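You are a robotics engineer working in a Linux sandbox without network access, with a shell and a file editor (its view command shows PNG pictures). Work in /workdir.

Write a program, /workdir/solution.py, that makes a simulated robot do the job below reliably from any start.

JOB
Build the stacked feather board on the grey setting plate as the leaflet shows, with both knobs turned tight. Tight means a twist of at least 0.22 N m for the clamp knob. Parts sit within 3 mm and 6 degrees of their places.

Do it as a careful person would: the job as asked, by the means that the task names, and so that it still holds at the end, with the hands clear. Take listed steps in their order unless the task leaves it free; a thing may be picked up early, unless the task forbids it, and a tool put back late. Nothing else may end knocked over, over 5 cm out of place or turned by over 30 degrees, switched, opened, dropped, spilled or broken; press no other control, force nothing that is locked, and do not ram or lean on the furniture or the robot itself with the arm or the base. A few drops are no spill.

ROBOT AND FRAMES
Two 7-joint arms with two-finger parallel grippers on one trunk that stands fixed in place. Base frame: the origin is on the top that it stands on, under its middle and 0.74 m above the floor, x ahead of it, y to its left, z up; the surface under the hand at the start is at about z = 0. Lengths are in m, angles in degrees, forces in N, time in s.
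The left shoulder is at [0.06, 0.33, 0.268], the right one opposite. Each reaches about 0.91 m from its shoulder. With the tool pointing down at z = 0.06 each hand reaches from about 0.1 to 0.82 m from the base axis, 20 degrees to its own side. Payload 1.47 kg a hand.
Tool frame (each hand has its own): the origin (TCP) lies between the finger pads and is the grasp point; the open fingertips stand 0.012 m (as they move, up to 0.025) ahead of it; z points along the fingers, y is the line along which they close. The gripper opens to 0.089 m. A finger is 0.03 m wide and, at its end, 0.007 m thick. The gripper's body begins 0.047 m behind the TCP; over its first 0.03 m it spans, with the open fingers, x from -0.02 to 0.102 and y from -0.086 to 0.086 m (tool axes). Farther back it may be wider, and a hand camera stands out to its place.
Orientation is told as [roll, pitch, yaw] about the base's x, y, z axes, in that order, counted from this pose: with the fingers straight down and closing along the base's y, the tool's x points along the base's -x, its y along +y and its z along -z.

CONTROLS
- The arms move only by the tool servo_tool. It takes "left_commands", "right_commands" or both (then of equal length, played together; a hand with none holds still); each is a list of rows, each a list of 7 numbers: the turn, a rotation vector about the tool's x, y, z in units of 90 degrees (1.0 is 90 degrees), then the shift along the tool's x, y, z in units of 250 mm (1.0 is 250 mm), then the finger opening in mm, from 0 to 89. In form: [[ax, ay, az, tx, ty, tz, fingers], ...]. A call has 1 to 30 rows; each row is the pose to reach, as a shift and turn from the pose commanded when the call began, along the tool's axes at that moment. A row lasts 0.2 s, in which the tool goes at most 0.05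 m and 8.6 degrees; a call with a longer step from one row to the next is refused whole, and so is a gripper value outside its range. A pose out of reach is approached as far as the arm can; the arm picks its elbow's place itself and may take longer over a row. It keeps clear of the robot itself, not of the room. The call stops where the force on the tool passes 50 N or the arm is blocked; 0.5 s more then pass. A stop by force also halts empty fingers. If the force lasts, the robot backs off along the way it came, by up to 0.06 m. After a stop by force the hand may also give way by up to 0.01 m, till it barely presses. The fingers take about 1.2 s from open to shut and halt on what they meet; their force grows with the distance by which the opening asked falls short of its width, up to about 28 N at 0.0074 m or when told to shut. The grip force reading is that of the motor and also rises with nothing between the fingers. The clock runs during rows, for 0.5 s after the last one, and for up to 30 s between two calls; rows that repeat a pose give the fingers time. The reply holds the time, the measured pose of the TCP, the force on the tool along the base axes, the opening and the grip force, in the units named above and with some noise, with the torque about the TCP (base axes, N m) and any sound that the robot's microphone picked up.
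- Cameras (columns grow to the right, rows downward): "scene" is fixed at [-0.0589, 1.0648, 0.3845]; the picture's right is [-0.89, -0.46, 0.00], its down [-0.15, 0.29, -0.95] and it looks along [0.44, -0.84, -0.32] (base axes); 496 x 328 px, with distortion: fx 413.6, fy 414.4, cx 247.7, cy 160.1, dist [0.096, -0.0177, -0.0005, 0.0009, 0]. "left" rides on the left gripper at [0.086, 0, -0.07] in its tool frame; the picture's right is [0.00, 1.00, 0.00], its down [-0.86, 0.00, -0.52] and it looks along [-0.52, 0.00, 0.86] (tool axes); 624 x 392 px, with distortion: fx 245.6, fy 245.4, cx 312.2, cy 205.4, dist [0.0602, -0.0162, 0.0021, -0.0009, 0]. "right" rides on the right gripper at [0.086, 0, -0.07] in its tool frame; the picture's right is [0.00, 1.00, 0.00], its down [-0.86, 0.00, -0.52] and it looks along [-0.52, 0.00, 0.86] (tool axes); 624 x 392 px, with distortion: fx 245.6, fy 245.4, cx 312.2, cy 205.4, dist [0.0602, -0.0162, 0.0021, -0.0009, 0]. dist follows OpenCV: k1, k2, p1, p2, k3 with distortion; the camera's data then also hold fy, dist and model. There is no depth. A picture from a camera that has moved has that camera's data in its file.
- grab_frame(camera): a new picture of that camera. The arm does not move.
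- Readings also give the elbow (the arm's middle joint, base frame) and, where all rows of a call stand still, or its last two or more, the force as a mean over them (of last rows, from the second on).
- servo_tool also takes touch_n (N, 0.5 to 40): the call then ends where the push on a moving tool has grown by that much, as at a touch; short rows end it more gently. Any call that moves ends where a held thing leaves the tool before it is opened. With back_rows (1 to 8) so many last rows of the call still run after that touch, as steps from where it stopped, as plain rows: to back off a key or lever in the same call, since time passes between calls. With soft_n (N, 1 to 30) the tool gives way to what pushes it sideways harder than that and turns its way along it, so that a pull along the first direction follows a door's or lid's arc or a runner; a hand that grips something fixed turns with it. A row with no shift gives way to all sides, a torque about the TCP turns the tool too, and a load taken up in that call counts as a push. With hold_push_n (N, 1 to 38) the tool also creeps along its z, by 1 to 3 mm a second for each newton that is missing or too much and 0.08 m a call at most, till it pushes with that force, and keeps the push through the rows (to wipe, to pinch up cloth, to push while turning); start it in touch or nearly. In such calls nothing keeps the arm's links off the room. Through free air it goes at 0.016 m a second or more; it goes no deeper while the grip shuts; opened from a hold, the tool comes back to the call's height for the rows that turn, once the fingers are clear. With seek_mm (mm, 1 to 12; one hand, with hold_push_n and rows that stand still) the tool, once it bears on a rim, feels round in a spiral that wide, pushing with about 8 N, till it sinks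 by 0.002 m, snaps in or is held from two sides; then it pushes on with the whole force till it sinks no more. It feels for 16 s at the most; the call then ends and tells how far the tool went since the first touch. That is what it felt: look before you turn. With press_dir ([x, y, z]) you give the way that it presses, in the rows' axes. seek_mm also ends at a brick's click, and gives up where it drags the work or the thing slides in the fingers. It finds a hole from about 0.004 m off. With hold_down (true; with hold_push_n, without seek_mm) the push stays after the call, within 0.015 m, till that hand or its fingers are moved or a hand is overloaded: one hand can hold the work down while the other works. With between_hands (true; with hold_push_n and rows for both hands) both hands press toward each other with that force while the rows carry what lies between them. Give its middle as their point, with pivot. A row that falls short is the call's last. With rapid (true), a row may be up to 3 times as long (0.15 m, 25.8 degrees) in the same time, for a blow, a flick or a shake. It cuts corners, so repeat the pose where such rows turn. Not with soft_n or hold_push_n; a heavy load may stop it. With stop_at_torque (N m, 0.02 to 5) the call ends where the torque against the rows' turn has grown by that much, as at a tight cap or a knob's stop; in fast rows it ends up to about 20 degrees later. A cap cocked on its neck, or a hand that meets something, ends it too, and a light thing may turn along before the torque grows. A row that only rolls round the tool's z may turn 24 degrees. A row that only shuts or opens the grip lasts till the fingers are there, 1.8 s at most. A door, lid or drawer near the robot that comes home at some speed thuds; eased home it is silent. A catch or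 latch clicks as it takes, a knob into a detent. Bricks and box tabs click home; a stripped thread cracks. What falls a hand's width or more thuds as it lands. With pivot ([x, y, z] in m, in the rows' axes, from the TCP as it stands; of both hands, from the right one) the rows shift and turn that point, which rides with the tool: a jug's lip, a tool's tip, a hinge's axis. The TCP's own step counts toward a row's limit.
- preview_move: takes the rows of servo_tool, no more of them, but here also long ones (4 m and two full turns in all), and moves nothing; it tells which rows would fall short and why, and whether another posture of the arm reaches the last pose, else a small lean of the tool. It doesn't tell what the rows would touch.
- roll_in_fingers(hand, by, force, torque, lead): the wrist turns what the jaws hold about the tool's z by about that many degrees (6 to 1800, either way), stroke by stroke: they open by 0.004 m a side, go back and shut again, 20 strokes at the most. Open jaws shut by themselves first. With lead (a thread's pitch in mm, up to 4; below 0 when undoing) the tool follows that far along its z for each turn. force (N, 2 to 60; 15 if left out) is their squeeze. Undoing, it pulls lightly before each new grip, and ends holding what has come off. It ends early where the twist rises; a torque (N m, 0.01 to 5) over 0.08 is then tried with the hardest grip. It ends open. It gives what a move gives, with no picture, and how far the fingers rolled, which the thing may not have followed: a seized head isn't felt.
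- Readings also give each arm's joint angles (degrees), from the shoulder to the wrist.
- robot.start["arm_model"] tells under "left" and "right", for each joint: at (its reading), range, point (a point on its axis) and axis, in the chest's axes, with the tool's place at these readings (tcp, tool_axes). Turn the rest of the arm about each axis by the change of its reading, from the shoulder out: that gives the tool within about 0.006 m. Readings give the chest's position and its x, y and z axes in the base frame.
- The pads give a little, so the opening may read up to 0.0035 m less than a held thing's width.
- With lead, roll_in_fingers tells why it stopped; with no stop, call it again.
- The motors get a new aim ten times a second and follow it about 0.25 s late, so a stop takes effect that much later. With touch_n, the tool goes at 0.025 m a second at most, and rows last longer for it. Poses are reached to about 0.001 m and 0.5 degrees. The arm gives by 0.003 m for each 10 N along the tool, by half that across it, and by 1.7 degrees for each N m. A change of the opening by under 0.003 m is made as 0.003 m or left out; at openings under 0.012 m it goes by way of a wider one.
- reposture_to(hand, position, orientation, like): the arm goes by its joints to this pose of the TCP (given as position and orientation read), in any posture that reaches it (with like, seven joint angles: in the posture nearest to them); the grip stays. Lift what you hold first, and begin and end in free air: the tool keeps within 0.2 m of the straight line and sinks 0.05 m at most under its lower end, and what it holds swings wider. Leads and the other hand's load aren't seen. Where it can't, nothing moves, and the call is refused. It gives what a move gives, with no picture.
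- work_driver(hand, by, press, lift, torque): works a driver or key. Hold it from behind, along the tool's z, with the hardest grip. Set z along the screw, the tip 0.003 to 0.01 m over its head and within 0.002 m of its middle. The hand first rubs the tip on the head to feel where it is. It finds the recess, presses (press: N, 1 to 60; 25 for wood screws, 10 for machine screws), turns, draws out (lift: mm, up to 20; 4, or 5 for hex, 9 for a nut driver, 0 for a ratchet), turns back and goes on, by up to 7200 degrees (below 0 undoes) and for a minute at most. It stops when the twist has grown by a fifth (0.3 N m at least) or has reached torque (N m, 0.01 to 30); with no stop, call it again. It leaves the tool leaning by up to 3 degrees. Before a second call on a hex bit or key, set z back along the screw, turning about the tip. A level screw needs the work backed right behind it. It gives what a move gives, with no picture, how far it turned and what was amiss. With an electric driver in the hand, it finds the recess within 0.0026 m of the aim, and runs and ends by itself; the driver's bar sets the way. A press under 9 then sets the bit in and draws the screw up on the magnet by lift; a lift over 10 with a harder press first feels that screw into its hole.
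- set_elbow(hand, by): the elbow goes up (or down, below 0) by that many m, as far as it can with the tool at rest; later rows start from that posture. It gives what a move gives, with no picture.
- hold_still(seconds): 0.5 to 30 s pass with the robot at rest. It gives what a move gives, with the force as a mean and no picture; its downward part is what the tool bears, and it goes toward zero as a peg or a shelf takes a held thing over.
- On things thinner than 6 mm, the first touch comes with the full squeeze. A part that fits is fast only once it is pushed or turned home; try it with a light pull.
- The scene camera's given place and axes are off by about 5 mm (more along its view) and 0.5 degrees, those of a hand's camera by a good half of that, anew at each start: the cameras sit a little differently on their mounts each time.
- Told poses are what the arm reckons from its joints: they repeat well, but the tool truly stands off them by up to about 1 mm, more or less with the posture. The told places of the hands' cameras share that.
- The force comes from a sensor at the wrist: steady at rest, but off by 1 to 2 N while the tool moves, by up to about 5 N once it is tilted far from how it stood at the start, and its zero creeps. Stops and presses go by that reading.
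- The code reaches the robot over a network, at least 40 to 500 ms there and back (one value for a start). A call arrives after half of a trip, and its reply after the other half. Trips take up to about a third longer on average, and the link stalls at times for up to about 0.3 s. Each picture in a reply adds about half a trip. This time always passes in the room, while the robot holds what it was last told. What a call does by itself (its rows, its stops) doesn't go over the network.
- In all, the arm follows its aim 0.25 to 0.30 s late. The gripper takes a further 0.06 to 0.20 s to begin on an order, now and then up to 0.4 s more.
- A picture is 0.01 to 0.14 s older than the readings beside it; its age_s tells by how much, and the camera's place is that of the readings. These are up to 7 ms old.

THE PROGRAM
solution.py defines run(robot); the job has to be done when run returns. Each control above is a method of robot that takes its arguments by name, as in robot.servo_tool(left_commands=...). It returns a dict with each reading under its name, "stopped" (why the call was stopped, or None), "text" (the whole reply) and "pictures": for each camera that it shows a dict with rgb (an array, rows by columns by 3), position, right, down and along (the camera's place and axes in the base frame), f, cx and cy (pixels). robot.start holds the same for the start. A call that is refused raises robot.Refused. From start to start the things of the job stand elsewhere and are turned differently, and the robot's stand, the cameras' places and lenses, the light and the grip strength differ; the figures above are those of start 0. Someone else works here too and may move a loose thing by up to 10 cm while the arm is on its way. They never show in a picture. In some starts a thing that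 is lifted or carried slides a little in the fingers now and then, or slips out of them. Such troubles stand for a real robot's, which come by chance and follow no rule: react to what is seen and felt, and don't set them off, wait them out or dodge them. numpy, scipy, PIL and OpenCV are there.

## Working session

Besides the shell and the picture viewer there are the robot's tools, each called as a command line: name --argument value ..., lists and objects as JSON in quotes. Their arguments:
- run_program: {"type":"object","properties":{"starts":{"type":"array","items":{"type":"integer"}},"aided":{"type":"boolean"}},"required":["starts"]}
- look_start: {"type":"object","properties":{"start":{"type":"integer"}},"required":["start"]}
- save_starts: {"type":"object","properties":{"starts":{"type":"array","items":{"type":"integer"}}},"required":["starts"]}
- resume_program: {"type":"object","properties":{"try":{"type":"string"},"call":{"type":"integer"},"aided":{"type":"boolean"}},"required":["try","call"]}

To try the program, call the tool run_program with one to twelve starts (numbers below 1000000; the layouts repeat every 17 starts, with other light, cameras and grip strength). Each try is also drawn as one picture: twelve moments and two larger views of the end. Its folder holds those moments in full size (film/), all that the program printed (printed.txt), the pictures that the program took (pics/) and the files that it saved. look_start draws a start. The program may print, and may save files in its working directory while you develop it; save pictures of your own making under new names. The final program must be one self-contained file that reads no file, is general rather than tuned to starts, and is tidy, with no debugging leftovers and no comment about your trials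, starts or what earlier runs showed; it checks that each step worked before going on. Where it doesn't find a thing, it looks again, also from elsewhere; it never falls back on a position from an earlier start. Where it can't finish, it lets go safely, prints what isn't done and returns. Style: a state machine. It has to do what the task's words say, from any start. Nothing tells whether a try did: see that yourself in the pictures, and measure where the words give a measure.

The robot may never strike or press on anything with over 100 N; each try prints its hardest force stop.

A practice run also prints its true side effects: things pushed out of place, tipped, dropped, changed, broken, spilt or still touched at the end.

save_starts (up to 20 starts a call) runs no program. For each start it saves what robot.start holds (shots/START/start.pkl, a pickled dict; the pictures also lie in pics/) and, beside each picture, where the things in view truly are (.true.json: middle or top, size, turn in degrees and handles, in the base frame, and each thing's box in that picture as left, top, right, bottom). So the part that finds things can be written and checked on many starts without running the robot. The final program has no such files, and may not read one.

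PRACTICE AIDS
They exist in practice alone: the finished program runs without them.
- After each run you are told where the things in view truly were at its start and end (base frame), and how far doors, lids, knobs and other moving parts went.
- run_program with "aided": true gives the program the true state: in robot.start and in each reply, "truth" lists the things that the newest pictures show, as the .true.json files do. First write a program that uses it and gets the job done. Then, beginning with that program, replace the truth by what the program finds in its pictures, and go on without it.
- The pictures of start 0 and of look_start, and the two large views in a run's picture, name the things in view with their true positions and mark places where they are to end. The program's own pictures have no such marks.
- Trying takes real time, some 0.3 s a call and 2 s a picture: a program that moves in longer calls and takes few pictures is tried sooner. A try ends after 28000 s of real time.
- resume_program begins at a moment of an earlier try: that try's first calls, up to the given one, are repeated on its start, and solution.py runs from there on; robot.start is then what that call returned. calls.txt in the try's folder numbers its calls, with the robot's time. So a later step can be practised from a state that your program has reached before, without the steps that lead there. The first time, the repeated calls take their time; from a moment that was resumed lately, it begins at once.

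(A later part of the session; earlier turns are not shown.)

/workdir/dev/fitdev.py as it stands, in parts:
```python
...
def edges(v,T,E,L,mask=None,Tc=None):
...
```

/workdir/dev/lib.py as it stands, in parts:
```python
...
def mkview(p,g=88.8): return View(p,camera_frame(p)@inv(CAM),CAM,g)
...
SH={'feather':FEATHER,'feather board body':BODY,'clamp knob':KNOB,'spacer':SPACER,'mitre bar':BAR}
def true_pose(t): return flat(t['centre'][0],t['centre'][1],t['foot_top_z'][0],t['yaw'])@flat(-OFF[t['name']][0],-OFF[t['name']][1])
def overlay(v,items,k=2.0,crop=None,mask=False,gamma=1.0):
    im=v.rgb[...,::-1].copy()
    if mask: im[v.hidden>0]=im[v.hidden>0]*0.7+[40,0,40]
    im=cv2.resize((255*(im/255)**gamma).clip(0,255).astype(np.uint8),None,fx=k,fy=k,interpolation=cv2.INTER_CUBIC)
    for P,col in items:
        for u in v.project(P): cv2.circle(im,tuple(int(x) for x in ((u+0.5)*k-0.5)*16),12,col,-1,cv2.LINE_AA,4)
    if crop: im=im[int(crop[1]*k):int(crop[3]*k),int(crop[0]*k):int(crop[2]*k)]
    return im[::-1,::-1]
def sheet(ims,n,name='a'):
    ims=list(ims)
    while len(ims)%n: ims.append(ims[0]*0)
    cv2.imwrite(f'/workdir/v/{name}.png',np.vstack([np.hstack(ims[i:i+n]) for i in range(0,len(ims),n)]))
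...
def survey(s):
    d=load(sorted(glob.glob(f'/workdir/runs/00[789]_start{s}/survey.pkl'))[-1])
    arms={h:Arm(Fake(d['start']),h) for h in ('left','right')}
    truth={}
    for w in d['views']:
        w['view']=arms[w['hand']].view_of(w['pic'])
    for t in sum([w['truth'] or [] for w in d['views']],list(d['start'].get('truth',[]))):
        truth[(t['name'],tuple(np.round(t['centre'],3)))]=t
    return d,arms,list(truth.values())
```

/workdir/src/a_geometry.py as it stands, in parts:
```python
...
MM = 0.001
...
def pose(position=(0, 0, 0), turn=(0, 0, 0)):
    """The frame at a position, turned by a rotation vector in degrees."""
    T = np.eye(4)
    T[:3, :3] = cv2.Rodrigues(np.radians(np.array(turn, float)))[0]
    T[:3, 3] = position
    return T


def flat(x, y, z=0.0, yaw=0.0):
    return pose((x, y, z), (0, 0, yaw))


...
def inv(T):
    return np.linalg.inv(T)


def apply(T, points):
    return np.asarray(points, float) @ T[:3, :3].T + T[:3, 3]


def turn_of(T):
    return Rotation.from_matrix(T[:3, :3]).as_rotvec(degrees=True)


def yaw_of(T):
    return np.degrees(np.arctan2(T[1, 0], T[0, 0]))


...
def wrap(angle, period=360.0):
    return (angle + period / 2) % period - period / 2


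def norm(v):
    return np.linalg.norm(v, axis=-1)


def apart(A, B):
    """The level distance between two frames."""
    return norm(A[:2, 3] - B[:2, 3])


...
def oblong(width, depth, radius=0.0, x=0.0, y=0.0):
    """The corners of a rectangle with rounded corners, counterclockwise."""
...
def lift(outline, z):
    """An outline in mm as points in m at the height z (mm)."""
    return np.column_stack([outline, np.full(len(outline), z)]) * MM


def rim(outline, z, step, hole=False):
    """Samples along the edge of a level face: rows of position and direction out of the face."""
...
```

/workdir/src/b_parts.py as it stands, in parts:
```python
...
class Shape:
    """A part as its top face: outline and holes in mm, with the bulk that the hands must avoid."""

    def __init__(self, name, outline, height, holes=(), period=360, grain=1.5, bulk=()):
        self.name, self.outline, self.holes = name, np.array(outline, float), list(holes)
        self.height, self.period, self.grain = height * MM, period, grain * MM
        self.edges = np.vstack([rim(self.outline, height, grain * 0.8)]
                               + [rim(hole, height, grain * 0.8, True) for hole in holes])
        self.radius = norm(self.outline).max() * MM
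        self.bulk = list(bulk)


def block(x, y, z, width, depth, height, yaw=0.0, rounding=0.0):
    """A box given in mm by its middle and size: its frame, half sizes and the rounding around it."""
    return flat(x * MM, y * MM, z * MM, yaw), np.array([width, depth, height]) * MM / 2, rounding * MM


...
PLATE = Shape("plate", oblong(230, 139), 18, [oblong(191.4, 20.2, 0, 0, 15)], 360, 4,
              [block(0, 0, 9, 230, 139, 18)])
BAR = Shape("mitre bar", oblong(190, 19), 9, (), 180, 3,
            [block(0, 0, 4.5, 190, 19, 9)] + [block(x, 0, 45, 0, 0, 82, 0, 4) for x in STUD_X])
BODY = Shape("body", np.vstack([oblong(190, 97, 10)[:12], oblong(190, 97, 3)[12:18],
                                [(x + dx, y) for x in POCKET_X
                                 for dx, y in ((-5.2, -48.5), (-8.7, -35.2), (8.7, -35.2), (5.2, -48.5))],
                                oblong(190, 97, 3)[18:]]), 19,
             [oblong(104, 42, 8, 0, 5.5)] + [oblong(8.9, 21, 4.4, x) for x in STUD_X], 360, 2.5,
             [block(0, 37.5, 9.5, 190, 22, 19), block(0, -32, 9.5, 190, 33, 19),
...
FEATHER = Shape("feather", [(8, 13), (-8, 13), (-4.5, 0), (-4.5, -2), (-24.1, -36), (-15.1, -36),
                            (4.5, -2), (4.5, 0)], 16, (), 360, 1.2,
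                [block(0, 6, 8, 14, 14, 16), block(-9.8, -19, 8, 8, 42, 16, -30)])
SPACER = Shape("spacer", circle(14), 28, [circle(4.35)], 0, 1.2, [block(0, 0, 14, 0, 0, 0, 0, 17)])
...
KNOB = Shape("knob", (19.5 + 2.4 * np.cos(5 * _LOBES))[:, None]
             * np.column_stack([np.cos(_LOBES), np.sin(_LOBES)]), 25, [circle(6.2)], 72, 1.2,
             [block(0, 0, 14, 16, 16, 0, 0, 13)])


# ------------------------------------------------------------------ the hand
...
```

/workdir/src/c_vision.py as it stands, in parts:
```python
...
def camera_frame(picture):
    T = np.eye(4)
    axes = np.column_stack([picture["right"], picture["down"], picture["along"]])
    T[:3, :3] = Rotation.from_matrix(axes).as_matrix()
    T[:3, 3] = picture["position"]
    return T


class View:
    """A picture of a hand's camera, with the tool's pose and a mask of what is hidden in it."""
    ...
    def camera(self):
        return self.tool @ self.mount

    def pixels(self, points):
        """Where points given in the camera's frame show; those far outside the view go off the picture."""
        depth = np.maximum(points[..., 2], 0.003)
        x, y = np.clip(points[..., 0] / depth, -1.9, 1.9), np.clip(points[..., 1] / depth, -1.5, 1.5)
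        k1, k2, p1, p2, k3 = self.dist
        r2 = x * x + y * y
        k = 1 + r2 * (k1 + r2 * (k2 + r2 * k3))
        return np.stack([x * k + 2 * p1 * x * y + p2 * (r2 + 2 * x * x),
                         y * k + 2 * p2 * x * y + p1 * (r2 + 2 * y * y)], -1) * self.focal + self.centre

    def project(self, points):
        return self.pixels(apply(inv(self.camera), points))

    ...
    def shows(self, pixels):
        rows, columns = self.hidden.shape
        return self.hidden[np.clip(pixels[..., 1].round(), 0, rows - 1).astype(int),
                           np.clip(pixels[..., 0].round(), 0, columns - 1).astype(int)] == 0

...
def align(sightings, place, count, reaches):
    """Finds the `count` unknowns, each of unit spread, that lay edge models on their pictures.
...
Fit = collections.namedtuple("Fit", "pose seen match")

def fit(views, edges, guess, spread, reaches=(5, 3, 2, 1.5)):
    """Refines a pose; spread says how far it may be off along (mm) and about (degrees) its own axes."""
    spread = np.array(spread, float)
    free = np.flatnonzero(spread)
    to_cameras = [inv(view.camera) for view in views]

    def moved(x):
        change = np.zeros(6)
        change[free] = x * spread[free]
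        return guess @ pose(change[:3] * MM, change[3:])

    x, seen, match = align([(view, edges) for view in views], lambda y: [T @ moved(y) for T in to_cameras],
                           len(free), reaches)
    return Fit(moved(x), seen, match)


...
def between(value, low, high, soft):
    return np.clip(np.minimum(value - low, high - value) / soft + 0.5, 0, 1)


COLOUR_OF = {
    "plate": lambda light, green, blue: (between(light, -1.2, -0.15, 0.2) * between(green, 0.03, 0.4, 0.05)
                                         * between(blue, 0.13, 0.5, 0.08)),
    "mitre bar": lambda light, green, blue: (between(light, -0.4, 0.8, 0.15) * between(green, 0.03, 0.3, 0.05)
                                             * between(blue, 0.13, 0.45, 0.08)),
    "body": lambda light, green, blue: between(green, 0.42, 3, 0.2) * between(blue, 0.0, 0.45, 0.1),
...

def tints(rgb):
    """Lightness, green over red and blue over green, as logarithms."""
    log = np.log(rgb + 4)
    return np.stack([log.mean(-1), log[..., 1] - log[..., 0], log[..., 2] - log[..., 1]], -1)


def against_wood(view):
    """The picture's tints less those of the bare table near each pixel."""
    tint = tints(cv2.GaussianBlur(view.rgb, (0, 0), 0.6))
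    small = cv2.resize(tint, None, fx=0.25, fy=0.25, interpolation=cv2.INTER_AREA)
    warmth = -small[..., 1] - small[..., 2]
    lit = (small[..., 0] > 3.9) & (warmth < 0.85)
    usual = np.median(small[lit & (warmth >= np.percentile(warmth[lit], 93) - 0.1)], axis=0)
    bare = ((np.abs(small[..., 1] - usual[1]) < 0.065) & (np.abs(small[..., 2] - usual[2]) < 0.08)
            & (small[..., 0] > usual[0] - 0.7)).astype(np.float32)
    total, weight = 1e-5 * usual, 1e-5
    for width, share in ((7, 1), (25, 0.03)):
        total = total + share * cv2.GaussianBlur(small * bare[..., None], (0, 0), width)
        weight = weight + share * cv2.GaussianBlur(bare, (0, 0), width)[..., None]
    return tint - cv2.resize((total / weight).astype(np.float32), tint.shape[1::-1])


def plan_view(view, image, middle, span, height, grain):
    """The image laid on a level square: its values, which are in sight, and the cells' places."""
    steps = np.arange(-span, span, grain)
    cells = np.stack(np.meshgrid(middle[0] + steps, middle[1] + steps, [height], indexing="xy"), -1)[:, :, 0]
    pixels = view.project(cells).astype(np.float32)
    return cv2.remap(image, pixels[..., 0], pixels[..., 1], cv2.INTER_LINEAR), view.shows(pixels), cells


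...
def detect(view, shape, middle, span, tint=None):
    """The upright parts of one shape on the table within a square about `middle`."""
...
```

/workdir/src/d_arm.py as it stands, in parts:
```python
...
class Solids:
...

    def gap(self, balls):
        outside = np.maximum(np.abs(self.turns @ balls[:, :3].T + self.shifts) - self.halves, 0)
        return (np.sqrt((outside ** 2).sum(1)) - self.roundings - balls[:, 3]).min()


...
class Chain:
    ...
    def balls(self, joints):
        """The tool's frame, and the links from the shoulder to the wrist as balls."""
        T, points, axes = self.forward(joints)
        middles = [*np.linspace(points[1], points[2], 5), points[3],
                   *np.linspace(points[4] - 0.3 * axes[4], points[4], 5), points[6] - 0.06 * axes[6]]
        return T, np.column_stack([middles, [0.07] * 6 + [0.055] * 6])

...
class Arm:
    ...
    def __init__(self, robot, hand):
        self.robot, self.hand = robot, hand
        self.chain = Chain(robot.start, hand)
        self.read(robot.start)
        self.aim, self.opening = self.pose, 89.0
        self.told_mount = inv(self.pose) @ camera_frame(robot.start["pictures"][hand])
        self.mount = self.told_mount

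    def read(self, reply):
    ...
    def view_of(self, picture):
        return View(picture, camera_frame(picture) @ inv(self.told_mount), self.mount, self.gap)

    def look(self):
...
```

```bash
cd /workdir/dev; cat > t.py <<'E'
from lib import *
def far_edges(view,T,edges):
    eye=apply(inv(T),view.camera[:3,3])
    return edges[((eye-edges[:,:3])*edges[:,3:]).sum(1)<0]
GROOVE_EDGES=rim(PLATE.holes[0],18,3,True); OUT=rim(PLATE.outline,18,3)
def findplate(v):
    c=[(sc*f.match,f.pose) for f,sc in detect(v,PLATE,(0.35,v.tool[1,3]),0.2) if sc>0.75 and f.seen>0.7]
    return max(c,key=lambda t:t[0])[1] if c else None
def calib(views,plate,useg=True):
    S=[(v,np.vstack([far_edges(v,plate,OUT),GROOVE_EDGES if useg else far_edges(v,plate,GROOVE_EDGES)])) for v in views]
    def un(x): return views[0].mount@pose(x[:3]*3*MM,x[3:6]*0.4), plate@flat(x[6]*4*MM,x[7]*4*MM,0,x[8])
    def place(x):
        M,T=un(x); return [inv(v.tool@M)@T for v in views]
    x,seen,match=align(S,place,9,(10,7,5,3,2,1.5))
    M,T=un(x)
    off=[]
    for v,e in S:
        v.mount=M; f=fit([v],e,T,(2,2,2,0,0,1),(2,1.5)); D=inv(T)@f.pose; off.append(np.r_[D[:3,3]*1000,yaw_of(D)])
    return M,T,match,np.array(off)
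if __name__=='__main__':
  for s in (0,3,6,8,10,13):
    d,arms,truth=survey(s)
    for h in arms:
        ws=[w for w in d['views'] if w['hand']==h and w['tag']=='cal']
        if not ws: continue
        P=findplate(mkview(ws[0]['pic']))
        for mode in ('cam','read'):
            vs=[mkview(w['pic']) if mode=='cam' else View(w['pic'],w['pose'],CAM,89) for w in ws]
            M,T,m,off=calib(vs,P)
            print(s,h,mode,(inv(CAM)@M)[:3,3]*1000,turn_of(inv(CAM)@M),T[:2,3]*1000,round(yaw_of(T),2),round(m,2),'rms',np.sqrt((off**2).mean(0)))
E
python t.py
```

```text
0 left cam [-3.743 -1.083  2.402] [ 0.137  0.137 -0.013] [334.381 250.645] -90.01 0.67 rms [0.342 0.104 0.126 0.048]
0 left read [-4.13  -1.31   2.841] [ 0.145  0.363 -0.339] [334.717 251.181] -89.59 0.66 rms [0.275 0.057 0.244 0.048]Traceback (most recent call last):
    m, n = a.shape[-2:]
    ^^^^
ValueError: not enough values to unpack (expected 2, got 0)

During handling of the above exception, another exception occurred:

Traceback (most recent call last):
  File "/workdir/dev/t.py", line 29, in <module>
    M,T,m,off=calib(vs,P)
              ~~~~~^^^^^^
  File "/workdir/dev/t.py", line 10, in calib
    S=[(v,np.vstack([far_edges(v,plate,OUT),GROOVE_EDGES if useg else far_edges(v,plate,GROOVE_EDGES)])) for v in views]
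                     ~~~~~~~~~^^^^^^^^^^^^^
  File "/workdir/dev/t.py", line 3, in far_edges
    eye=apply(inv(T),view.camera[:3,3])
              ~~~^^^
  File "<string>", line 35, in inv
numpy.linalg.LinAlgError: 0-dimensional array given. Array must be at least two-dimensional
```

```bash
cd /workdir/dev; cat > t2.py <<'E'
from lib import *
ims=[]
for s,k in ((0,4),(3,0),(2,0)):
    d,arms,truth=survey(s)
    v=d['views'][k]['view']
    c=detect(v,PLATE,(0.35,v.tool[1,3]),0.25)
    for f,sc in c: print(s,f.pose[:2,3],yaw_of(f.pose).round(1),round(sc,2),round(f.seen,2),round(f.match,2))
    ims.append(overlay(v,[(apply(f.pose,PLATE.edges[:,:3]),col) for (f,sc),col in zip(c,[(0,0,255),(0,255,0),(255,0,0)])],1))
    l=COLOUR_OF['plate'](*np.moveaxis(against_wood(v),-1,0)); ims.append(np.repeat((l*255).astype(np.uint8)[::-1,::-1,None],3,2))
sheet(ims,2)
E
python t2.py
```

```text
0 [0.331 0.25 ] -90.0 0.68 0.88 0.42
3 [0.336 0.17 ] -90.1 0.89 1.0 0.78
3 [0.336 0.172] -90.1 0.89 1.0 0.78
2 [0.332 0.363] -89.8 0.88 1.0 0.68
```

View /workdir/v/a.png

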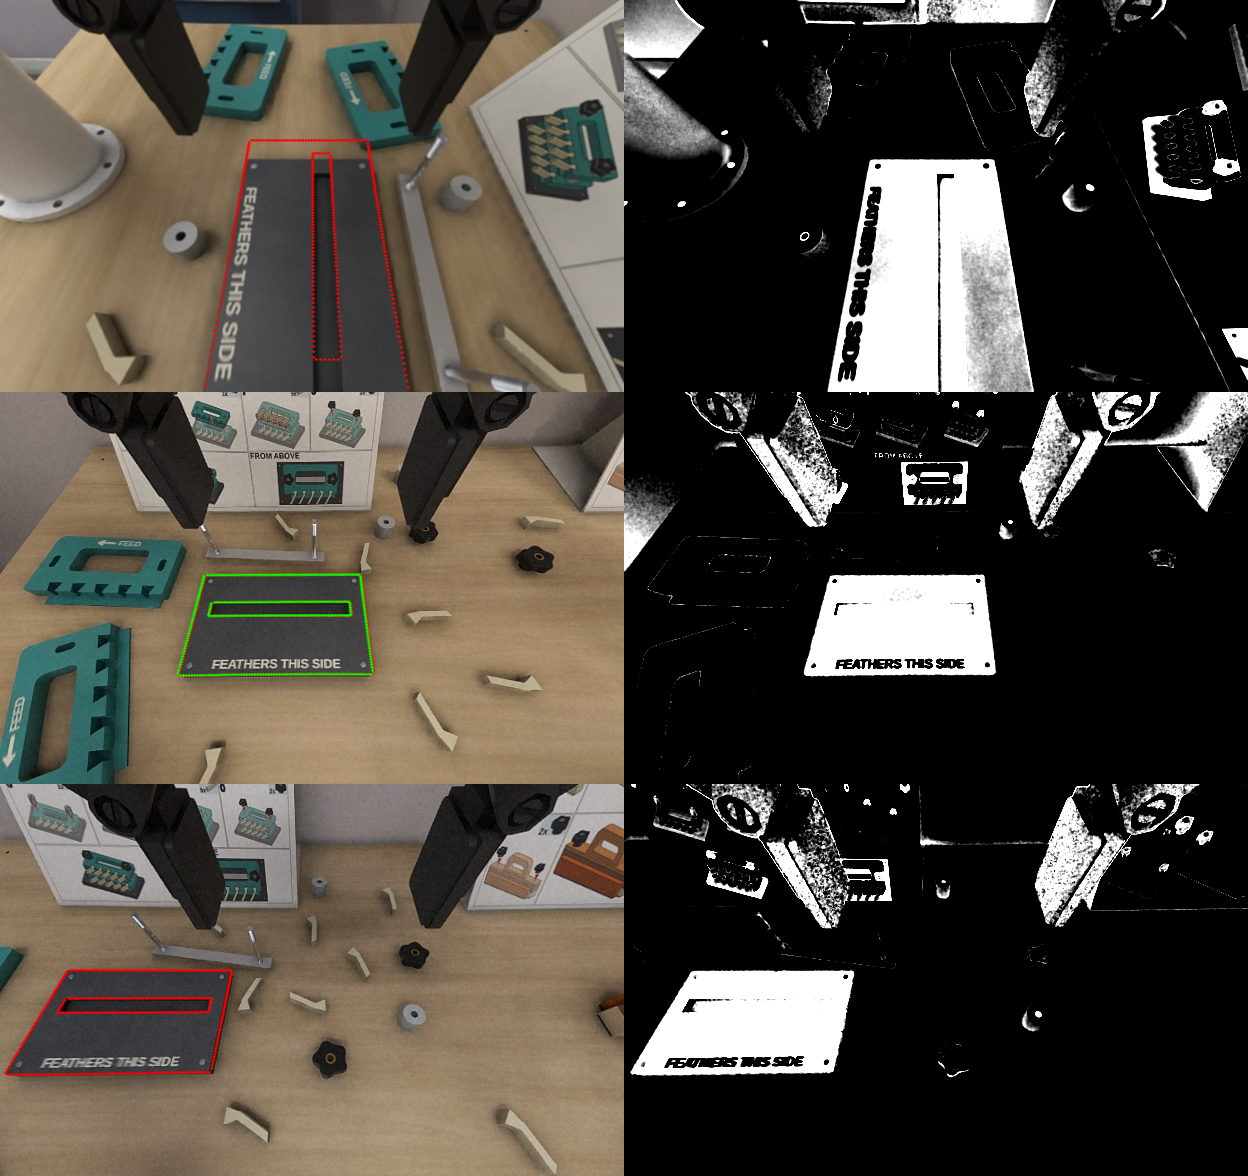

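```bash
cd /workdir/dev; cat > t2.py <<'E'
from lib import *
ims=[]
G=0.005
xs=np.arange(0.0,0.76,G); ys=np.arange(-0.8,1.05,G)
cells=np.stack(np.meshgrid(xs,ys,[0.0],indexing='ij'),-1)[:,:,0]
for s in range(17):
    d,arms,truth=survey(s)
    seen=np.zeros(cells.shape[:2]); bare=seen.copy(); paper=seen.copy()
    for w in d['views']:
        v=w['view']; t=against_wood(v); l,g,b=np.moveaxis(t,-1,0)
        px=v.project(cells).astype(np.float32)
        ok=v.shows(px)&(norm(cells-v.camera[:3,3])<0.6)
        B=((np.abs(g)<0.06)&(np.abs(b)<0.09)&(l>-0.7)&(l<0.3)).astype(np.float32)
        P=((g>0.06)&(g<0.3)&(b>0.1)&(b<0.45)&(l>-0.25)).astype(np.float32)
        seen+=ok; bare+=ok*cv2.remap(B,px[...,0],px[...,1],cv2.INTER_LINEAR); paper+=ok*cv2.remap(P,px[...,0],px[...,1],cv2.INTER_LINEAR)
    im=np.zeros(cells.shape,np.uint8); im[seen>0]=(0,0,200); im[paper>0.5]=(255,255,255); im[bare>0.7]=(70,130,170)
    for t in truth:
        if 'leaflet' in t['name']:
            c=apply(flat(*t['centre'][:2],0,t['yaw']),lift(oblong(420,193),0))
            cv2.polylines(im,[np.column_stack([(c[:,1]-ys[0])/G,c[:,0]/G]).round().astype(np.int32)],True,(0,255,0))
    ims.append(cv2.resize(im[::-1,::-1],None,fx=1.4,fy=1.4,interpolation=cv2.INTER_NEAREST))
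sheet(ims,3)
E
python t2.py
```

```text
(no output)
```

View /workdir/v/a.png

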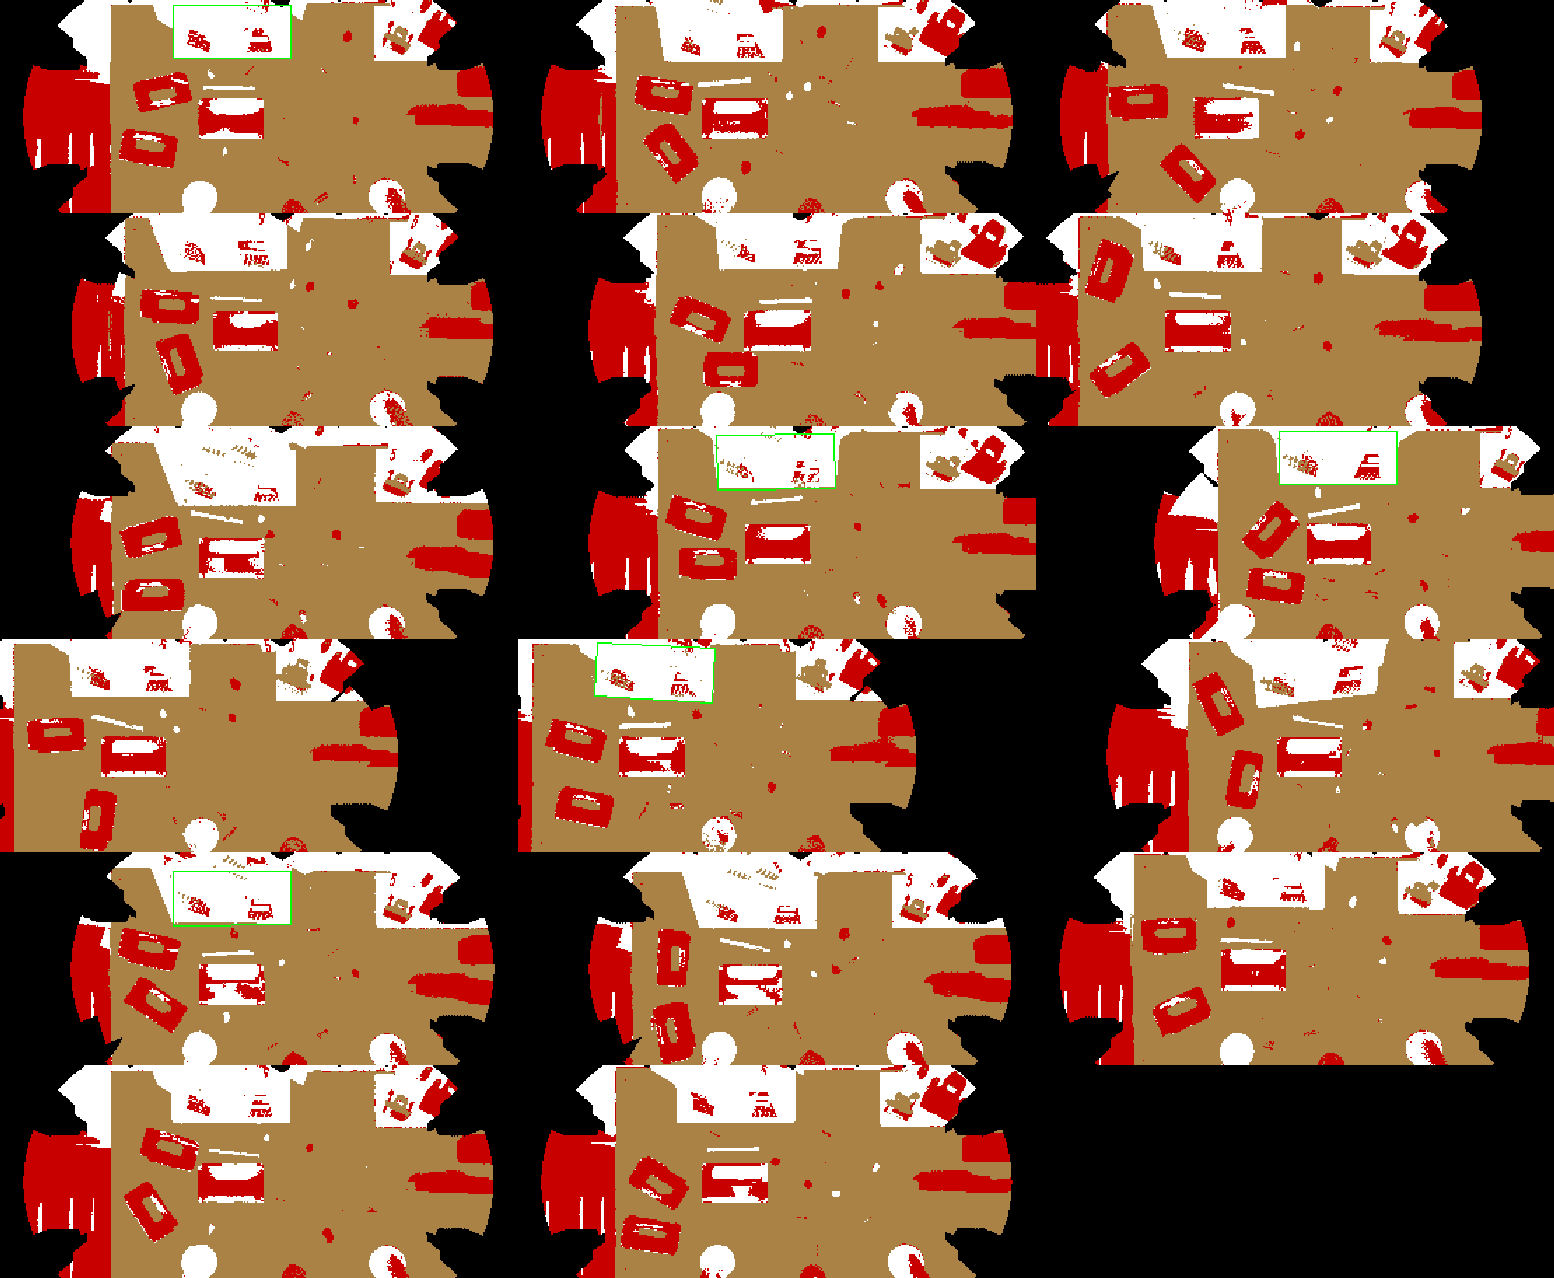

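```bash
cd /workdir/dev; python - <<'E'
s=open('t.py').read()
s=s.replace("P=findplate(mkview(ws[0]['pic']))","P=max(((sc*f.match,f.pose) for w in d['views'][:3] for f,sc in detect(w['view'],PLATE,(0.35,w['view'].tool[1,3]),0.3)),key=lambda t:t[0])[1]")
open('t.py','w').write(s)
E
python t.py
```

```text
0 left cam [-4.271 -1.967  1.71 ] [-0.104  0.293 -0.099] [334.344 219.918] -89.86 0.9 rms [0.49  0.205 0.489 0.03 ]
0 left read [-4.154 -1.493  2.318] [ 0.089  0.293 -0.124] [334.898 220.24 ] -89.81 0.9 rms [0.542 0.236 0.658 0.032]
0 right cam [-1.065  0.301  2.522] [-0.322 -0.089  0.082] [336.032 219.038] -90.05 0.94 rms [0.524 0.141 0.535 0.052]
0 right read [-1.199  0.617  1.689] [-0.324 -0.019 -0.022] [334.94  219.887] -89.9 0.95 rms [0.544 0.129 0.68  0.045]
3 left cam [-5.016 -1.262 -1.313] [ 0.079  0.794 -0.015] [334.061 170.766] -89.89 0.9 rms [0.554 0.273 0.695 0.023]
3 left read [-4.535 -2.199 -0.86 ] [-0.031  0.672 -0.124] [334.849 170.752] -89.73 0.9 rms [0.446 0.29  0.606 0.02 ]
3 right cam [-1.843 -0.945 -7.842] [0.088 0.239 0.068] [335.88  171.117] -90.07 0.93 rms [0.724 0.104 0.655 0.037]
3 right read [-1.215 -1.628 -8.323] [-0.126  0.027  0.304] [335.395 170.132] -90.28 0.93 rms [0.551 0.145 0.535 0.023]
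6 left cam [-0.383 -1.722  1.546] [-0.39   0.525 -0.037] [284.716 220.011] -89.98 0.92 rms [0.615 0.183 0.655 0.015]
6 left read [ 0.775 -1.725  2.042] [-0.295  0.087  0.483] [285.113 220.218] -90.57 0.92 rms [0.863 0.074 0.735 0.039]
6 right cam [ 2.66  -0.157  0.21 ] [-0.206  0.141 -0.08 ] [286.941 218.689] -90.16 0.95 rms [0.485 0.181 0.59  0.073]
6 right read [ 2.644  0.71  -0.634] [-0.079  0.095  0.047] [285.2   218.828] -90.22 0.95 rms [0.628 0.163 0.793 0.087]
8 left cam [-0.06  -0.923 -0.975] [-0.4    0.262 -0.052] [335.716 -29.659] -89.99 0.94 rms [0.388 0.155 0.453 0.036]
8 left read [-0.636 -1.279  0.11 ] [-0.334  0.393 -0.212] [335.926 -30.194] -89.69 0.9 rms [0.331 0.197 0.519 0.044]
8 right cam [-0.098  1.812  2.547] [-0.486 -0.124  0.516] [336.56  -30.963] -90.53 0.91 rms [0.318 0.26  0.445 0.053]
8 right read [0.211 2.905 1.256] [-0.362 -0.172  0.502] [334.944 -29.845] -90.4 0.93 rms [0.673 0.108 0.809 0.086]
10 left cam [ 0.419 -1.221 -3.468] [-0.396  0.156 -0.229] [334.919 569.885] -89.99 0.93 rms [0.359 0.142 0.476 0.053]
10 left read [ 0.2   -1.797 -2.997] [-0.447  0.252 -0.296] [335.029 569.966] -89.82 0.92 rms [0.42  0.111 0.385 0.062]
13 left cam [-1.671  1.671 -1.038] [-0.319  0.174 -0.376] [284.508 219.57 ] -89.61 0.92 rms [0.995 0.127 0.876 0.034]
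13 left read [-1.106  0.772  0.276] [-0.426 -0.28   0.601] [284.458 219.905] -90.68 0.93 rms [0.323 0.135 0.358 0.054]
13 right cam [0.971 1.149 1.19 ] [-0.259  0.189  0.284] [283.679 219.858] -89.82 0.96 rms [0.611 0.168 0.8   0.063]
13 right read [-0.148 -0.056  0.781] [-0.548  0.555  0.13 ] [284.696 220.123] -89.52 0.92 rms [0.649 0.178 0.69  0.051]
```

```bash
cd /workdir; python - <<'E'
s=open('src/c_vision.py').read()
i=s.index('def plan_view(')
s=s[:i]+'''def plan_view(view, image, cells):
    """The image's values at a grid of places, and which of them are in sight."""
    pixels = view.project(cells).astype(np.float32)
    return cv2.remap(image.astype(np.float32), pixels[..., 0], pixels[..., 1], cv2.INTER_LINEAR), view.shows(pixels)


def grid(low, high, height, grain):
    xs, ys = (np.arange(a, b, grain) for a, b in zip(low, high))
    return np.stack(np.meshgrid(xs, ys, [height]), -1)[:, :, 0]


@functools.lru_cache(None)
def stencil(shape, yaw):
    """Weights that reward the part's colour on its top face and punish it just outside."""
    size = int(shape.radius / shape.grain) + 5
    face = np.zeros((2 * size + 1,) * 2, np.uint8)
    for k, outline in enumerate([shape.outline] + (shape.holes if shape is not PLATE else [])):
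        corners = apply(flat(0, 0, 0, yaw), lift(outline, 0))[:, :2] / shape.grain + size
        cv2.fillPoly(face, [(corners * 16).round().astype(np.int32)], int(k == 0), shift=4)
    ring = cv2.dilate(face, np.ones((3, 3), np.uint8), iterations=3) - face
    return (face / face.sum() - ring / ring.sum()).astype(np.float32)


def best_places(image, cells, shape, least):
    """Where the shape's stencil suits a plan view: pairs of pose and score, the best first."""
    best, best_yaw = np.zeros_like(image), np.zeros_like(image)
    for yaw in shape.yaws:
        score = cv2.filter2D(image, -1, stencil(shape, yaw), borderType=cv2.BORDER_CONSTANT)
        best_yaw[score > best] = yaw
        best = np.maximum(best, score)
    peaks = np.argwhere((best > least) & (best == ndimage.maximum_filter(best, int(shape.radius / shape.grain))))
    return [(flat(*cells[row, column, :2], 0, best_yaw[row, column]), best[row, column])
            for row, column in sorted(peaks, key=lambda cell: -best[tuple(cell)])[:20]]


def detect(view, shape, middle, span):
    """The upright parts of one shape on the table within `span` of `middle`: pairs of pose and match."""
    colour, least_score, least_match = LOOKS[shape]
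    cells = grid(middle - span - shape.radius, middle + span + shape.radius, shape.height, shape.grain)
    image, visible = plan_view(view, colour(*np.moveaxis(view.tint, -1, 0)), cells)
    spread, found = (3, 3, 0, 0, 0, 5 if shape.period else 0), []
    for guess, _ in best_places(image * visible, cells, shape, least_score):
        guesses = [guess] + [guess @ flat(0, y * MM, 0, 180) for y in (-6, 3) if shape is BODY]
        result = max((fit([(view, shape.edges)], T, spread, (5, 3, 2, 1.5)) for T in guesses), key=lambda f: f.match)
        if result.seen > 0.85 and result.match > least_match and all(
                apart(result.pose, T) > 0.6 * shape.radius for T, _ in found):
            found.append((result.pose, result.match))
    return found
'''
i=s.index('COLOUR_OF = {'); j=s.index('def tints(')
s=s[:i]+'''def colour_range(*bounds):
    """A test of how well tints lie within bounds, each given as low, high and softness."""
    return lambda *tint: np.prod([between(value, *bound) for value, bound in zip(tint, bounds)], axis=0)


WOOD = colour_range((-0.7, 0.3, 0.01), (-0.06, 0.06, 0.01), (-0.09, 0.09, 0.01))
PAPER = colour_range((-0.25, 2, 0.01), (0.06, 0.3, 0.01), (0.1, 0.45, 0.01))
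LOOKS = {  # a part's colour, and the least stencil score and edge match at which it counts as found
    PLATE: (colour_range((-1.2, -0.15, 0.2), (0.03, 0.4, 0.05), (0.13, 0.5, 0.08)), 0.75, 0.5),
    BAR: (colour_range((-0.4, 0.8, 0.15), (0.03, 0.3, 0.05), (0.13, 0.45, 0.08)), 0.6, 0.6),
    BODY: (colour_range((-5, 5, 1), (0.42, 3, 0.2), (0.0, 0.45, 0.1)), 0.33, 0.55),
    FEATHER: (colour_range((0.08, 0.9, 0.14), (0.04, 0.2, 0.05), (0.0, 0.18, 0.05)), 0.33, 0.86),
    SPACER: (colour_range((-0.15, 0.8, 0.2), (0.06, 0.3, 0.05), (0.16, 0.45, 0.08)), 0.33, 0.75),
    KNOB: (colour_range((-5, -0.8, 0.3), (-0.1, 0.4, 0.1), (-5, 5, 1)), 0.33, 0.55),
}


'''+s[j:]
s=s.replace('''def against_wood(view):
    """The picture's tints less those of the bare table near each pixel."""
    tint = tints(cv2.GaussianBlur(view.rgb, (0, 0), 0.6))''','''def against_wood(rgb):
    """The picture's tints less those of the bare table near each pixel."""
    tint = tints(cv2.GaussianBlur(rgb, (0, 0), 0.6))''')
s=s.replace('''    def pixels(self, points):''','''    @functools.cached_property
    def tint(self):
        return against_wood(self.rgb)

    def pixels(self, points):''')
s=s.replace('''def fit(views, edges, guess, spread, reaches=(5, 3, 2, 1.5)):''','''def fit(sightings, guess, spread, reaches=(5, 3, 2, 1.5)):''')
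s=s.replace("[inv(view.camera) for view in views]","[inv(view.camera) for view, _ in sightings]")
s=s.replace('''    x, seen, match = align([(view, edges) for view in views], lambda y: [T @ moved(y) for T in to_cameras],
                           len(free), reaches)
    return Fit(moved(x), seen, match)
''','''    x, seen, match = align(sightings, lambda y: [T @ moved(y) for T in to_cameras], len(free), reaches)
    return Fit(moved(x), seen, match)


def facing(view, T, edges):
    """Which edge samples of a part at T lie on a side that is turned toward the camera."""
    return ((apply(inv(T), view.camera[:3, 3]) - edges[:, :3]) * edges[:, 3:]).sum(1) > 0
''')
open('src/c_vision.py','w').write(s)
s=open('src/b_parts.py').read()
s=s.replace("period=360, grain=1.5, bulk=()):","period=360, grain=1.5, bulk=(), yaws=None):")
s=s.replace("        self.bulk = list(bulk)\n","        self.bulk = list(bulk)\n        self.yaws = yaws or range(0, max(period, 1), 4 if self.radius > 0.05 else 8)\n")
s=s.replace("[block(0, 0, 9, 230, 139, 18)])","[block(0, 0, 9, 230, 139, 18)], range(-178, 0, 4))")
s=s.replace('''BAR = Shape(''','''LEAFLET = Shape("leaflet", oblong(420, 60, 0, 0, 30), 0, (), 360, 5,
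                [(pose((0, 0.078, 0.133), (60, 0, 0)), np.array([0.21, 0.155, 0.0]), 0.008),
                 block(0, 135, 45, 420, 115, 90, 0, 8)], range(-120, -58, 2))
BAR = Shape(''')
open('src/b_parts.py','w').write(s)
s=open('src/d_arm.py').read()
s=s.replace('''        self.told_mount = inv(self.pose) @ camera_frame(robot.start["pictures"][hand])
        self.mount = self.told_mount
''','''        self.told_mount = inv(self.pose) @ camera_frame(robot.start["pictures"][hand])
        self.mount = self.told_mount.copy()
''')
s=s.replace('''        return View(picture, camera_frame(picture) @ inv(self.told_mount), self.mount, self.gap)
''','''        tool = camera_frame(picture) @ inv(self.told_mount)
        tool[:3, 3] = self.pose[:3, 3]
        return View(picture, tool, self.mount, self.gap)
''')
open('src/d_arm.py','w').write(s)
s=open('dev/lib.py').read()
s=s.replace("        w['view']=arms","        arms[w['hand']].pose=w['pose']; w['view']=arms")
open('dev/lib.py','w').write(s)
E
cat > src/e_bench.py <<'E'


# ------------------------------------------------------------------ the bench

class Part:
    def __init__(self, shape, T):
        self.shape, self.pose = shape, T

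    def boxes(self):
        return [(self.pose @ T, half, rounding) for T, half, rounding in self.shape.bulk]


def ahead_of(view):
    """The middle of the patch of table that a view shows best."""
    camera = view.camera
    return camera[:2, 3] + 0.8 * camera[2, 3] * camera[:2, 2]


def find_plate(views):
    found = [pair for view in views for pair in detect(view, PLATE, ahead_of(view), 0.3)]
    return max(found, key=lambda pair: pair[1])[0] if found else None


def plate_edges(view, T):
    """The plate's edges that stand out from this side: its far rim and the groove."""
    outer, groove = rim(PLATE.outline, 18, 3), rim(PLATE.holes[0], 18, 3, True)
    return np.vstack([outer[~facing(view, T, outer)], groove])


def calibrate(views, plate):
    """A camera's place on its hand and the plate's pose, from views of the plate all round."""
    def unknowns(x):
        return (views[0].mount @ pose(x[:3] * [3, 3, 5] * MM, x[3:6] * 0.4),
                plate @ flat(x[6] * 4 * MM, x[7] * 4 * MM, 0, x[8]))

    def place(x):
        mount, T = unknowns(x)
        return [inv(view.tool @ mount) @ T for view in views]

    x, _, match = align([(view, plate_edges(view, plate)) for view in views], place, 9, (12, 8, 5, 3, 2, 1.5))
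    return *unknowns(x), match


class Bench:
    """What is known of the bench: bare table, things to keep clear of, and the loose parts."""

    def __init__(self, views, plate):
        self.plate = Part(PLATE, plate)
        self.cells = grid((0, -0.9), (0.85, 1.1), 0, LEAFLET.grain)
        seen, wood, paper = np.zeros((3, *self.cells.shape[:2]), np.float32)
        for view in views:
            near = norm(self.cells - view.camera[:3, 3]) < 0.6
            for total, colour in ((wood, WOOD), (paper, PAPER)):
                value, visible = plan_view(view, colour(*np.moveaxis(view.tint, -1, 0)), self.cells)
                total += value * (visible & near)
            seen += visible & near
        patches = ndimage.label(ndimage.binary_opening(wood > 0.7, iterations=2))[0]
        self.bare = np.isin(patches, np.flatnonzero(np.bincount(patches.ravel()) > 1500)) & (patches > 0)
        self.fixtures, self.loose, self.built = self.plate.boxes(), [], []
        self.add_wall_and_leaflets(np.where(seen > 0, (paper > 0.5) & ~self.bare, 0.5).astype(np.float32))
        self.gather(views, (BAR, BODY))
        self.add_foreign_things((seen > 0) & (wood < 0.7))
        self.gather(views, (FEATHER, SPACER, KNOB))

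    def add_wall_and_leaflets(self, paper):
        rear = self.cells[0, self.bare.sum(0) > 8, 0].max()
        self.fixtures.append(block(rear / MM + 500, 0, 0, 1000, 4000, 2000))
        paper[self.cells[..., 0] > rear] = 0
        for T, _ in best_places(paper, self.cells, LEAFLET, 0.35):
            if T[0, 3] > self.plate.pose[0, 3]:
                self.fixtures += Part(LEAFLET, T).boxes()

    def add_foreign_things(self, covered):
        """Whatever else covers a long patch of the table is taken for a tall thing of another job."""
        table = np.zeros(covered.shape, np.uint8)
        cv2.fillConvexPoly(table, cv2.convexHull(np.argwhere(self.bare)[:, ::-1].astype(np.int32)), 1)
        covered &= ndimage.binary_erosion(table, iterations=3) & (self.cells[..., 0] > 0.14)
        known = Solids(self.fixtures + [box for part in self.loose for box in part.boxes()])
        covered[covered] = known.gaps(np.column_stack([self.cells[covered], np.zeros(covered.sum())])) > 0.025
        blobs, count = ndimage.label(ndimage.binary_opening(covered, iterations=2))
        for label in range(1, count + 1):
            (x, y), size, yaw = cv2.minAreaRect((self.cells[blobs == label][:, :2] / MM).astype(np.float32))
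            if max(size) > 90:
                self.fixtures.append(block(x, y, 65, *size, 130, yaw, 8))

    def is_open(self, T):
        """Whether a loose part could lie here: on the table, and not within something else."""
        return T[0, 3] > 0.03 and Solids(self.fixtures).gap(np.array([[*T[:2, 3], 0.01, 0]])) > 0.008

    def gather(self, views, shapes):
        """Takes, for each shape, the finds that the views agree on most."""
        for shape in shapes:
            finds = [pair for view in views for pair in detect(view, shape, ahead_of(view), 0.3)
                     if self.is_open(pair[0])]
            for _ in range(NEEDED[shape]):
                if finds:
                    best = max(finds, key=lambda pair: pair[1] + sum(
                        match for T, match in finds if apart(T, pair[0]) < 0.008
                        and abs(wrap(yaw_of(T) - yaw_of(pair[0]), shape.period or 1)) < 10))[0]
                    self.loose.append(Part(shape, best))
                    finds = [pair for pair in finds if apart(pair[0], best) > shape.radius * 0.8]
E
python - <<'E'
s=open('/workdir/src/d_arm.py').read()
s=s.replace('''    def gap(self, balls):
        outside = np.maximum(np.abs(self.turns @ balls[:, :3].T + self.shifts) - self.halves, 0)
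        return (np.sqrt((outside ** 2).sum(1)) - self.roundings - balls[:, 3]).min()
''','''    def gaps(self, balls):
        outside = np.maximum(np.abs(self.turns @ balls[:, :3].T + self.shifts) - self.halves, 0)
        return (np.sqrt((outside ** 2).sum(1)) - self.roundings).min(0) - balls[:, 3]

    def gap(self, balls):
        return self.gaps(balls).min()
''')
open('/workdir/src/d_arm.py','w').write(s)
s=open('/workdir/src/b_parts.py').read()
s=s.replace('''             [block(0, 0, 14, 16, 16, 0, 0, 13)])
''','''             [block(0, 0, 14, 16, 16, 0, 0, 13)])
NEEDED = {BAR: 1, BODY: 2, FEATHER: 10, SPACER: 2, KNOB: 2}
''')
open('/workdir/src/b_parts.py','w').write(s)
E
cd dev; cat > testbench.py <<'E'
from lib import *
from multiprocessing import Pool
def one(s):
    t0=time.time(); d,arms,truth=survey(s); out=[]
    plate=find_plate([w['view'] for w in d['views'][:3]])
    for h,a in arms.items():
        ws=[w for w in d['views'] if w['hand']==h]
        if any(w['tag']=='cal' for w in ws):
            M,T,m=calibrate([w['view'] for w in ws if apart(w['view'].camera,plate)<0.33],plate)
            out.append(f"{h} {(inv(CAM)@M)[:3,3]*1000} {turn_of(inv(CAM)@M)} {T[:2,3]*1000} {yaw_of(T):.2f} {m:.2f}")
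            for w in ws: w['view'].mount=M
            a.mount=M; P=T
    b=Bench([w['view'] for w in d['views'] if w['tag']!='cal'],P)
    err=[]
    for p in b.loose:
        c=[(apart(p.pose,true_pose(t)),abs(wrap(yaw_of(p.pose)-t['yaw'],p.shape.period or 1))) for t in truth if SH.get(t['name']) is p.shape]
        e=min(c); err.append(e)
        if e[0]>0.006 or e[1]>5: out.append(f"   odd {p.shape.name} {p.pose[:2,3]} {e[0]:.3f} {e[1]:.0f}")
    out.append(f"   n={len(b.loose)} median err {np.median(err,0)*[1000,1]} t={time.time()-t0:.0f}")
    im=np.zeros(b.cells.shape,np.uint8); im[b.bare]=(70,130,170)
    for z,col in ((0.005,(255,255,255)),(0.1,(0,0,255))):
        g=Solids(b.fixtures).gaps(np.column_stack([b.cells.reshape(-1,3)+[0,0,z],np.zeros(im.shape[0]*im.shape[1])])).reshape(im.shape[:2])<1e-4
        im[g&~ndimage.binary_erosion(g)]=col
    for p in b.loose:
        c=apply(p.pose,lift(p.shape.outline,0))[:,:2]; cv2.polylines(im,[((c-b.cells[0,0,:2])/0.005).round().astype(np.int32)],True,(0,255,0))
    pickle.dump(dict(fixtures=b.fixtures,loose=[(p.shape.name,p.pose) for p in b.loose],plate=P,bare=b.bare),open(f'bench{s}.pkl','wb'))
    return s,out,cv2.resize(im.transpose(1,0,2)[::-1,::-1],None,fx=1.3,fy=1.3,interpolation=cv2.INTER_NEAREST)
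if __name__=='__main__':
    cv2.setNumThreads(1); ims=[]
    with Pool(2) as p:
        for s,out,im in p.imap(one,[int(a) for a in sys.argv[1:]] or range(17)):
            print(s,'\n'.join(out)); ims.append(im)
    sheet(ims,3)
E
OMP_NUM_THREADS=1 OPENBLAS_NUM_THREADS=1 python testbench.py
```

```text
0 left [-3.489 -1.506  2.194] [ 0.103  0.075 -0.038] [334.706 220.376] -90.02 0.93
right [-1.288  1.047  1.551] [-0.168 -0.054 -0.026] [334.772 219.68 ] -89.99 0.93
   n=17 median err [0.747 0.287] t=13
1 left [ 0.844  2.143 -5.006] [-0.041 -0.038  0.23 ] [334.846 270.47 ] -90.00 0.93
   n=17 median err [0.683 0.53 ] t=14
2 left [ 3.17   1.441 -0.87 ] [-0.051 -0.018  0.128] [334.557 369.563] -90.05 0.88
   odd feather [ 0.532 -0.086] 0.006 1
   n=17 median err [1.088 0.331] t=12
3 left [-4.143 -1.586 -1.256] [0.186 0.577 0.104] [334.471 170.886] -89.95 0.94
right [-1.66  -0.69  -8.144] [0.158 0.169 0.314] [335.052 170.281] -90.20 0.93
   odd knob [ 0.487 -0.056] 0.159 33
   n=17 median err [1.255 0.294] t=12
4 left [ 0.036 -0.778  6.642] [ 0.068  0.174 -0.01 ] [335.525 119.054] -89.98 0.93
right [-0.499  0.837 -0.608] [-0.168 -0.292  0.462] [335.316 119.482] -90.25 0.91
   n=17 median err [1.726 0.334] t=14
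5 left [0.872 1.402 3.001] [-0.319  0.08   0.112] [335.232 469.988] -90.13 0.94
   n=17 median err [0.895 0.312] t=16
6 left [ 0.401 -1.741  1.946] [-0.301  0.385 -0.061] [285.164 219.913] -89.98 0.93
right [ 1.514  0.341 -0.247] [-0.18   0.365  0.106] [285.261 219.03 ] -90.23 0.92
   odd knob [ 0.367 -0.145] 0.229 4
   n=17 median err [0.774 0.347] t=13
7 left [ 1.716 -2.701  0.483] [-0.384  0.078 -0.034] [334.334 118.882] -90.04 0.91
right [ 2.739  1.764 -2.164] [-0.261 -0.239  0.408] [334.961 119.866] -90.58 0.91
   n=17 median err [1.812 0.381] t=14
8 left [ 0.134 -1.394 -0.001] [-0.382  0.064  0.131] [335.99  -29.968] -90.13 0.95
right [-0.365  2.773  1.664] [-0.362  0.099  0.007] [335.048 -30.068] -89.86 0.95
   n=16 median err [1.3  0.39] t=12
9 left [-0.462 -1.542 -1.239] [-0.143  0.01   0.131] [334.64  569.527] -90.02 0.90
   n=17 median err [0.746 0.446] t=15
10 left [ 1.071 -1.576 -2.852] [-0.43   0.025 -0.305] [335.193 569.834] -89.93 0.94
   n=17 median err [0.879 0.552] t=16
11 left [ 0.111 -3.407 -0.404] [-0.198  0.449 -0.064] [334.847  70.326] -89.97 0.95
right [1.048 0.339 4.842] [-0.137 -0.535 -0.174] [334.225  69.677] -90.08 0.95
   odd knob [ 0.438 -0.127] 0.263 18
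   n=17 median err [1.148 0.332] t=15
12 left [ 0.821 -0.414  4.527] [-0.035  0.365  0.158] [284.823 220.107] -90.02 0.96
right [ 2.732 -0.614  2.54 ] [ 0.008  0.208 -0.008] [284.607 220.023] -89.69 0.95
   n=17 median err [0.976 0.298] t=12
13 left [-1.106  0.933  0.095] [-0.423 -0.121  0.022] [284.244 219.762] -90.11 0.94
right [0.398 0.509 0.691] [-0.41   0.312  0.313] [284.639 220.174] -89.81 0.96
   odd knob [ 0.463 -0.114] 0.129 25
   n=17 median err [1.39  0.596] t=12
14 left [-3.484  0.142  9.938] [-0.318  0.213  0.014] [335.112 270.317] -90.02 0.96
   odd knob [ 0.434 -0.193] 0.544 18
   n=17 median err [1.122 0.205] t=14
15 left [-0.549 -4.114 -3.972] [-0.263 -0.096 -0.109] [335.324 219.523] -89.92 0.94
right [ 2.674 -0.095 -0.918] [-0.039 -0.018  0.358] [333.719 219.96 ] -90.36 0.88
   odd knob [ 0.157 -0.114] 0.303 32
   n=17 median err [1.428 0.49 ] t=15
16 left [ 2.186 -1.112  0.817] [-0.097  0.309 -0.204] [334.828 269.88 ] -89.99 0.95
   n=17 median err [0.939 0.448] t=14
```

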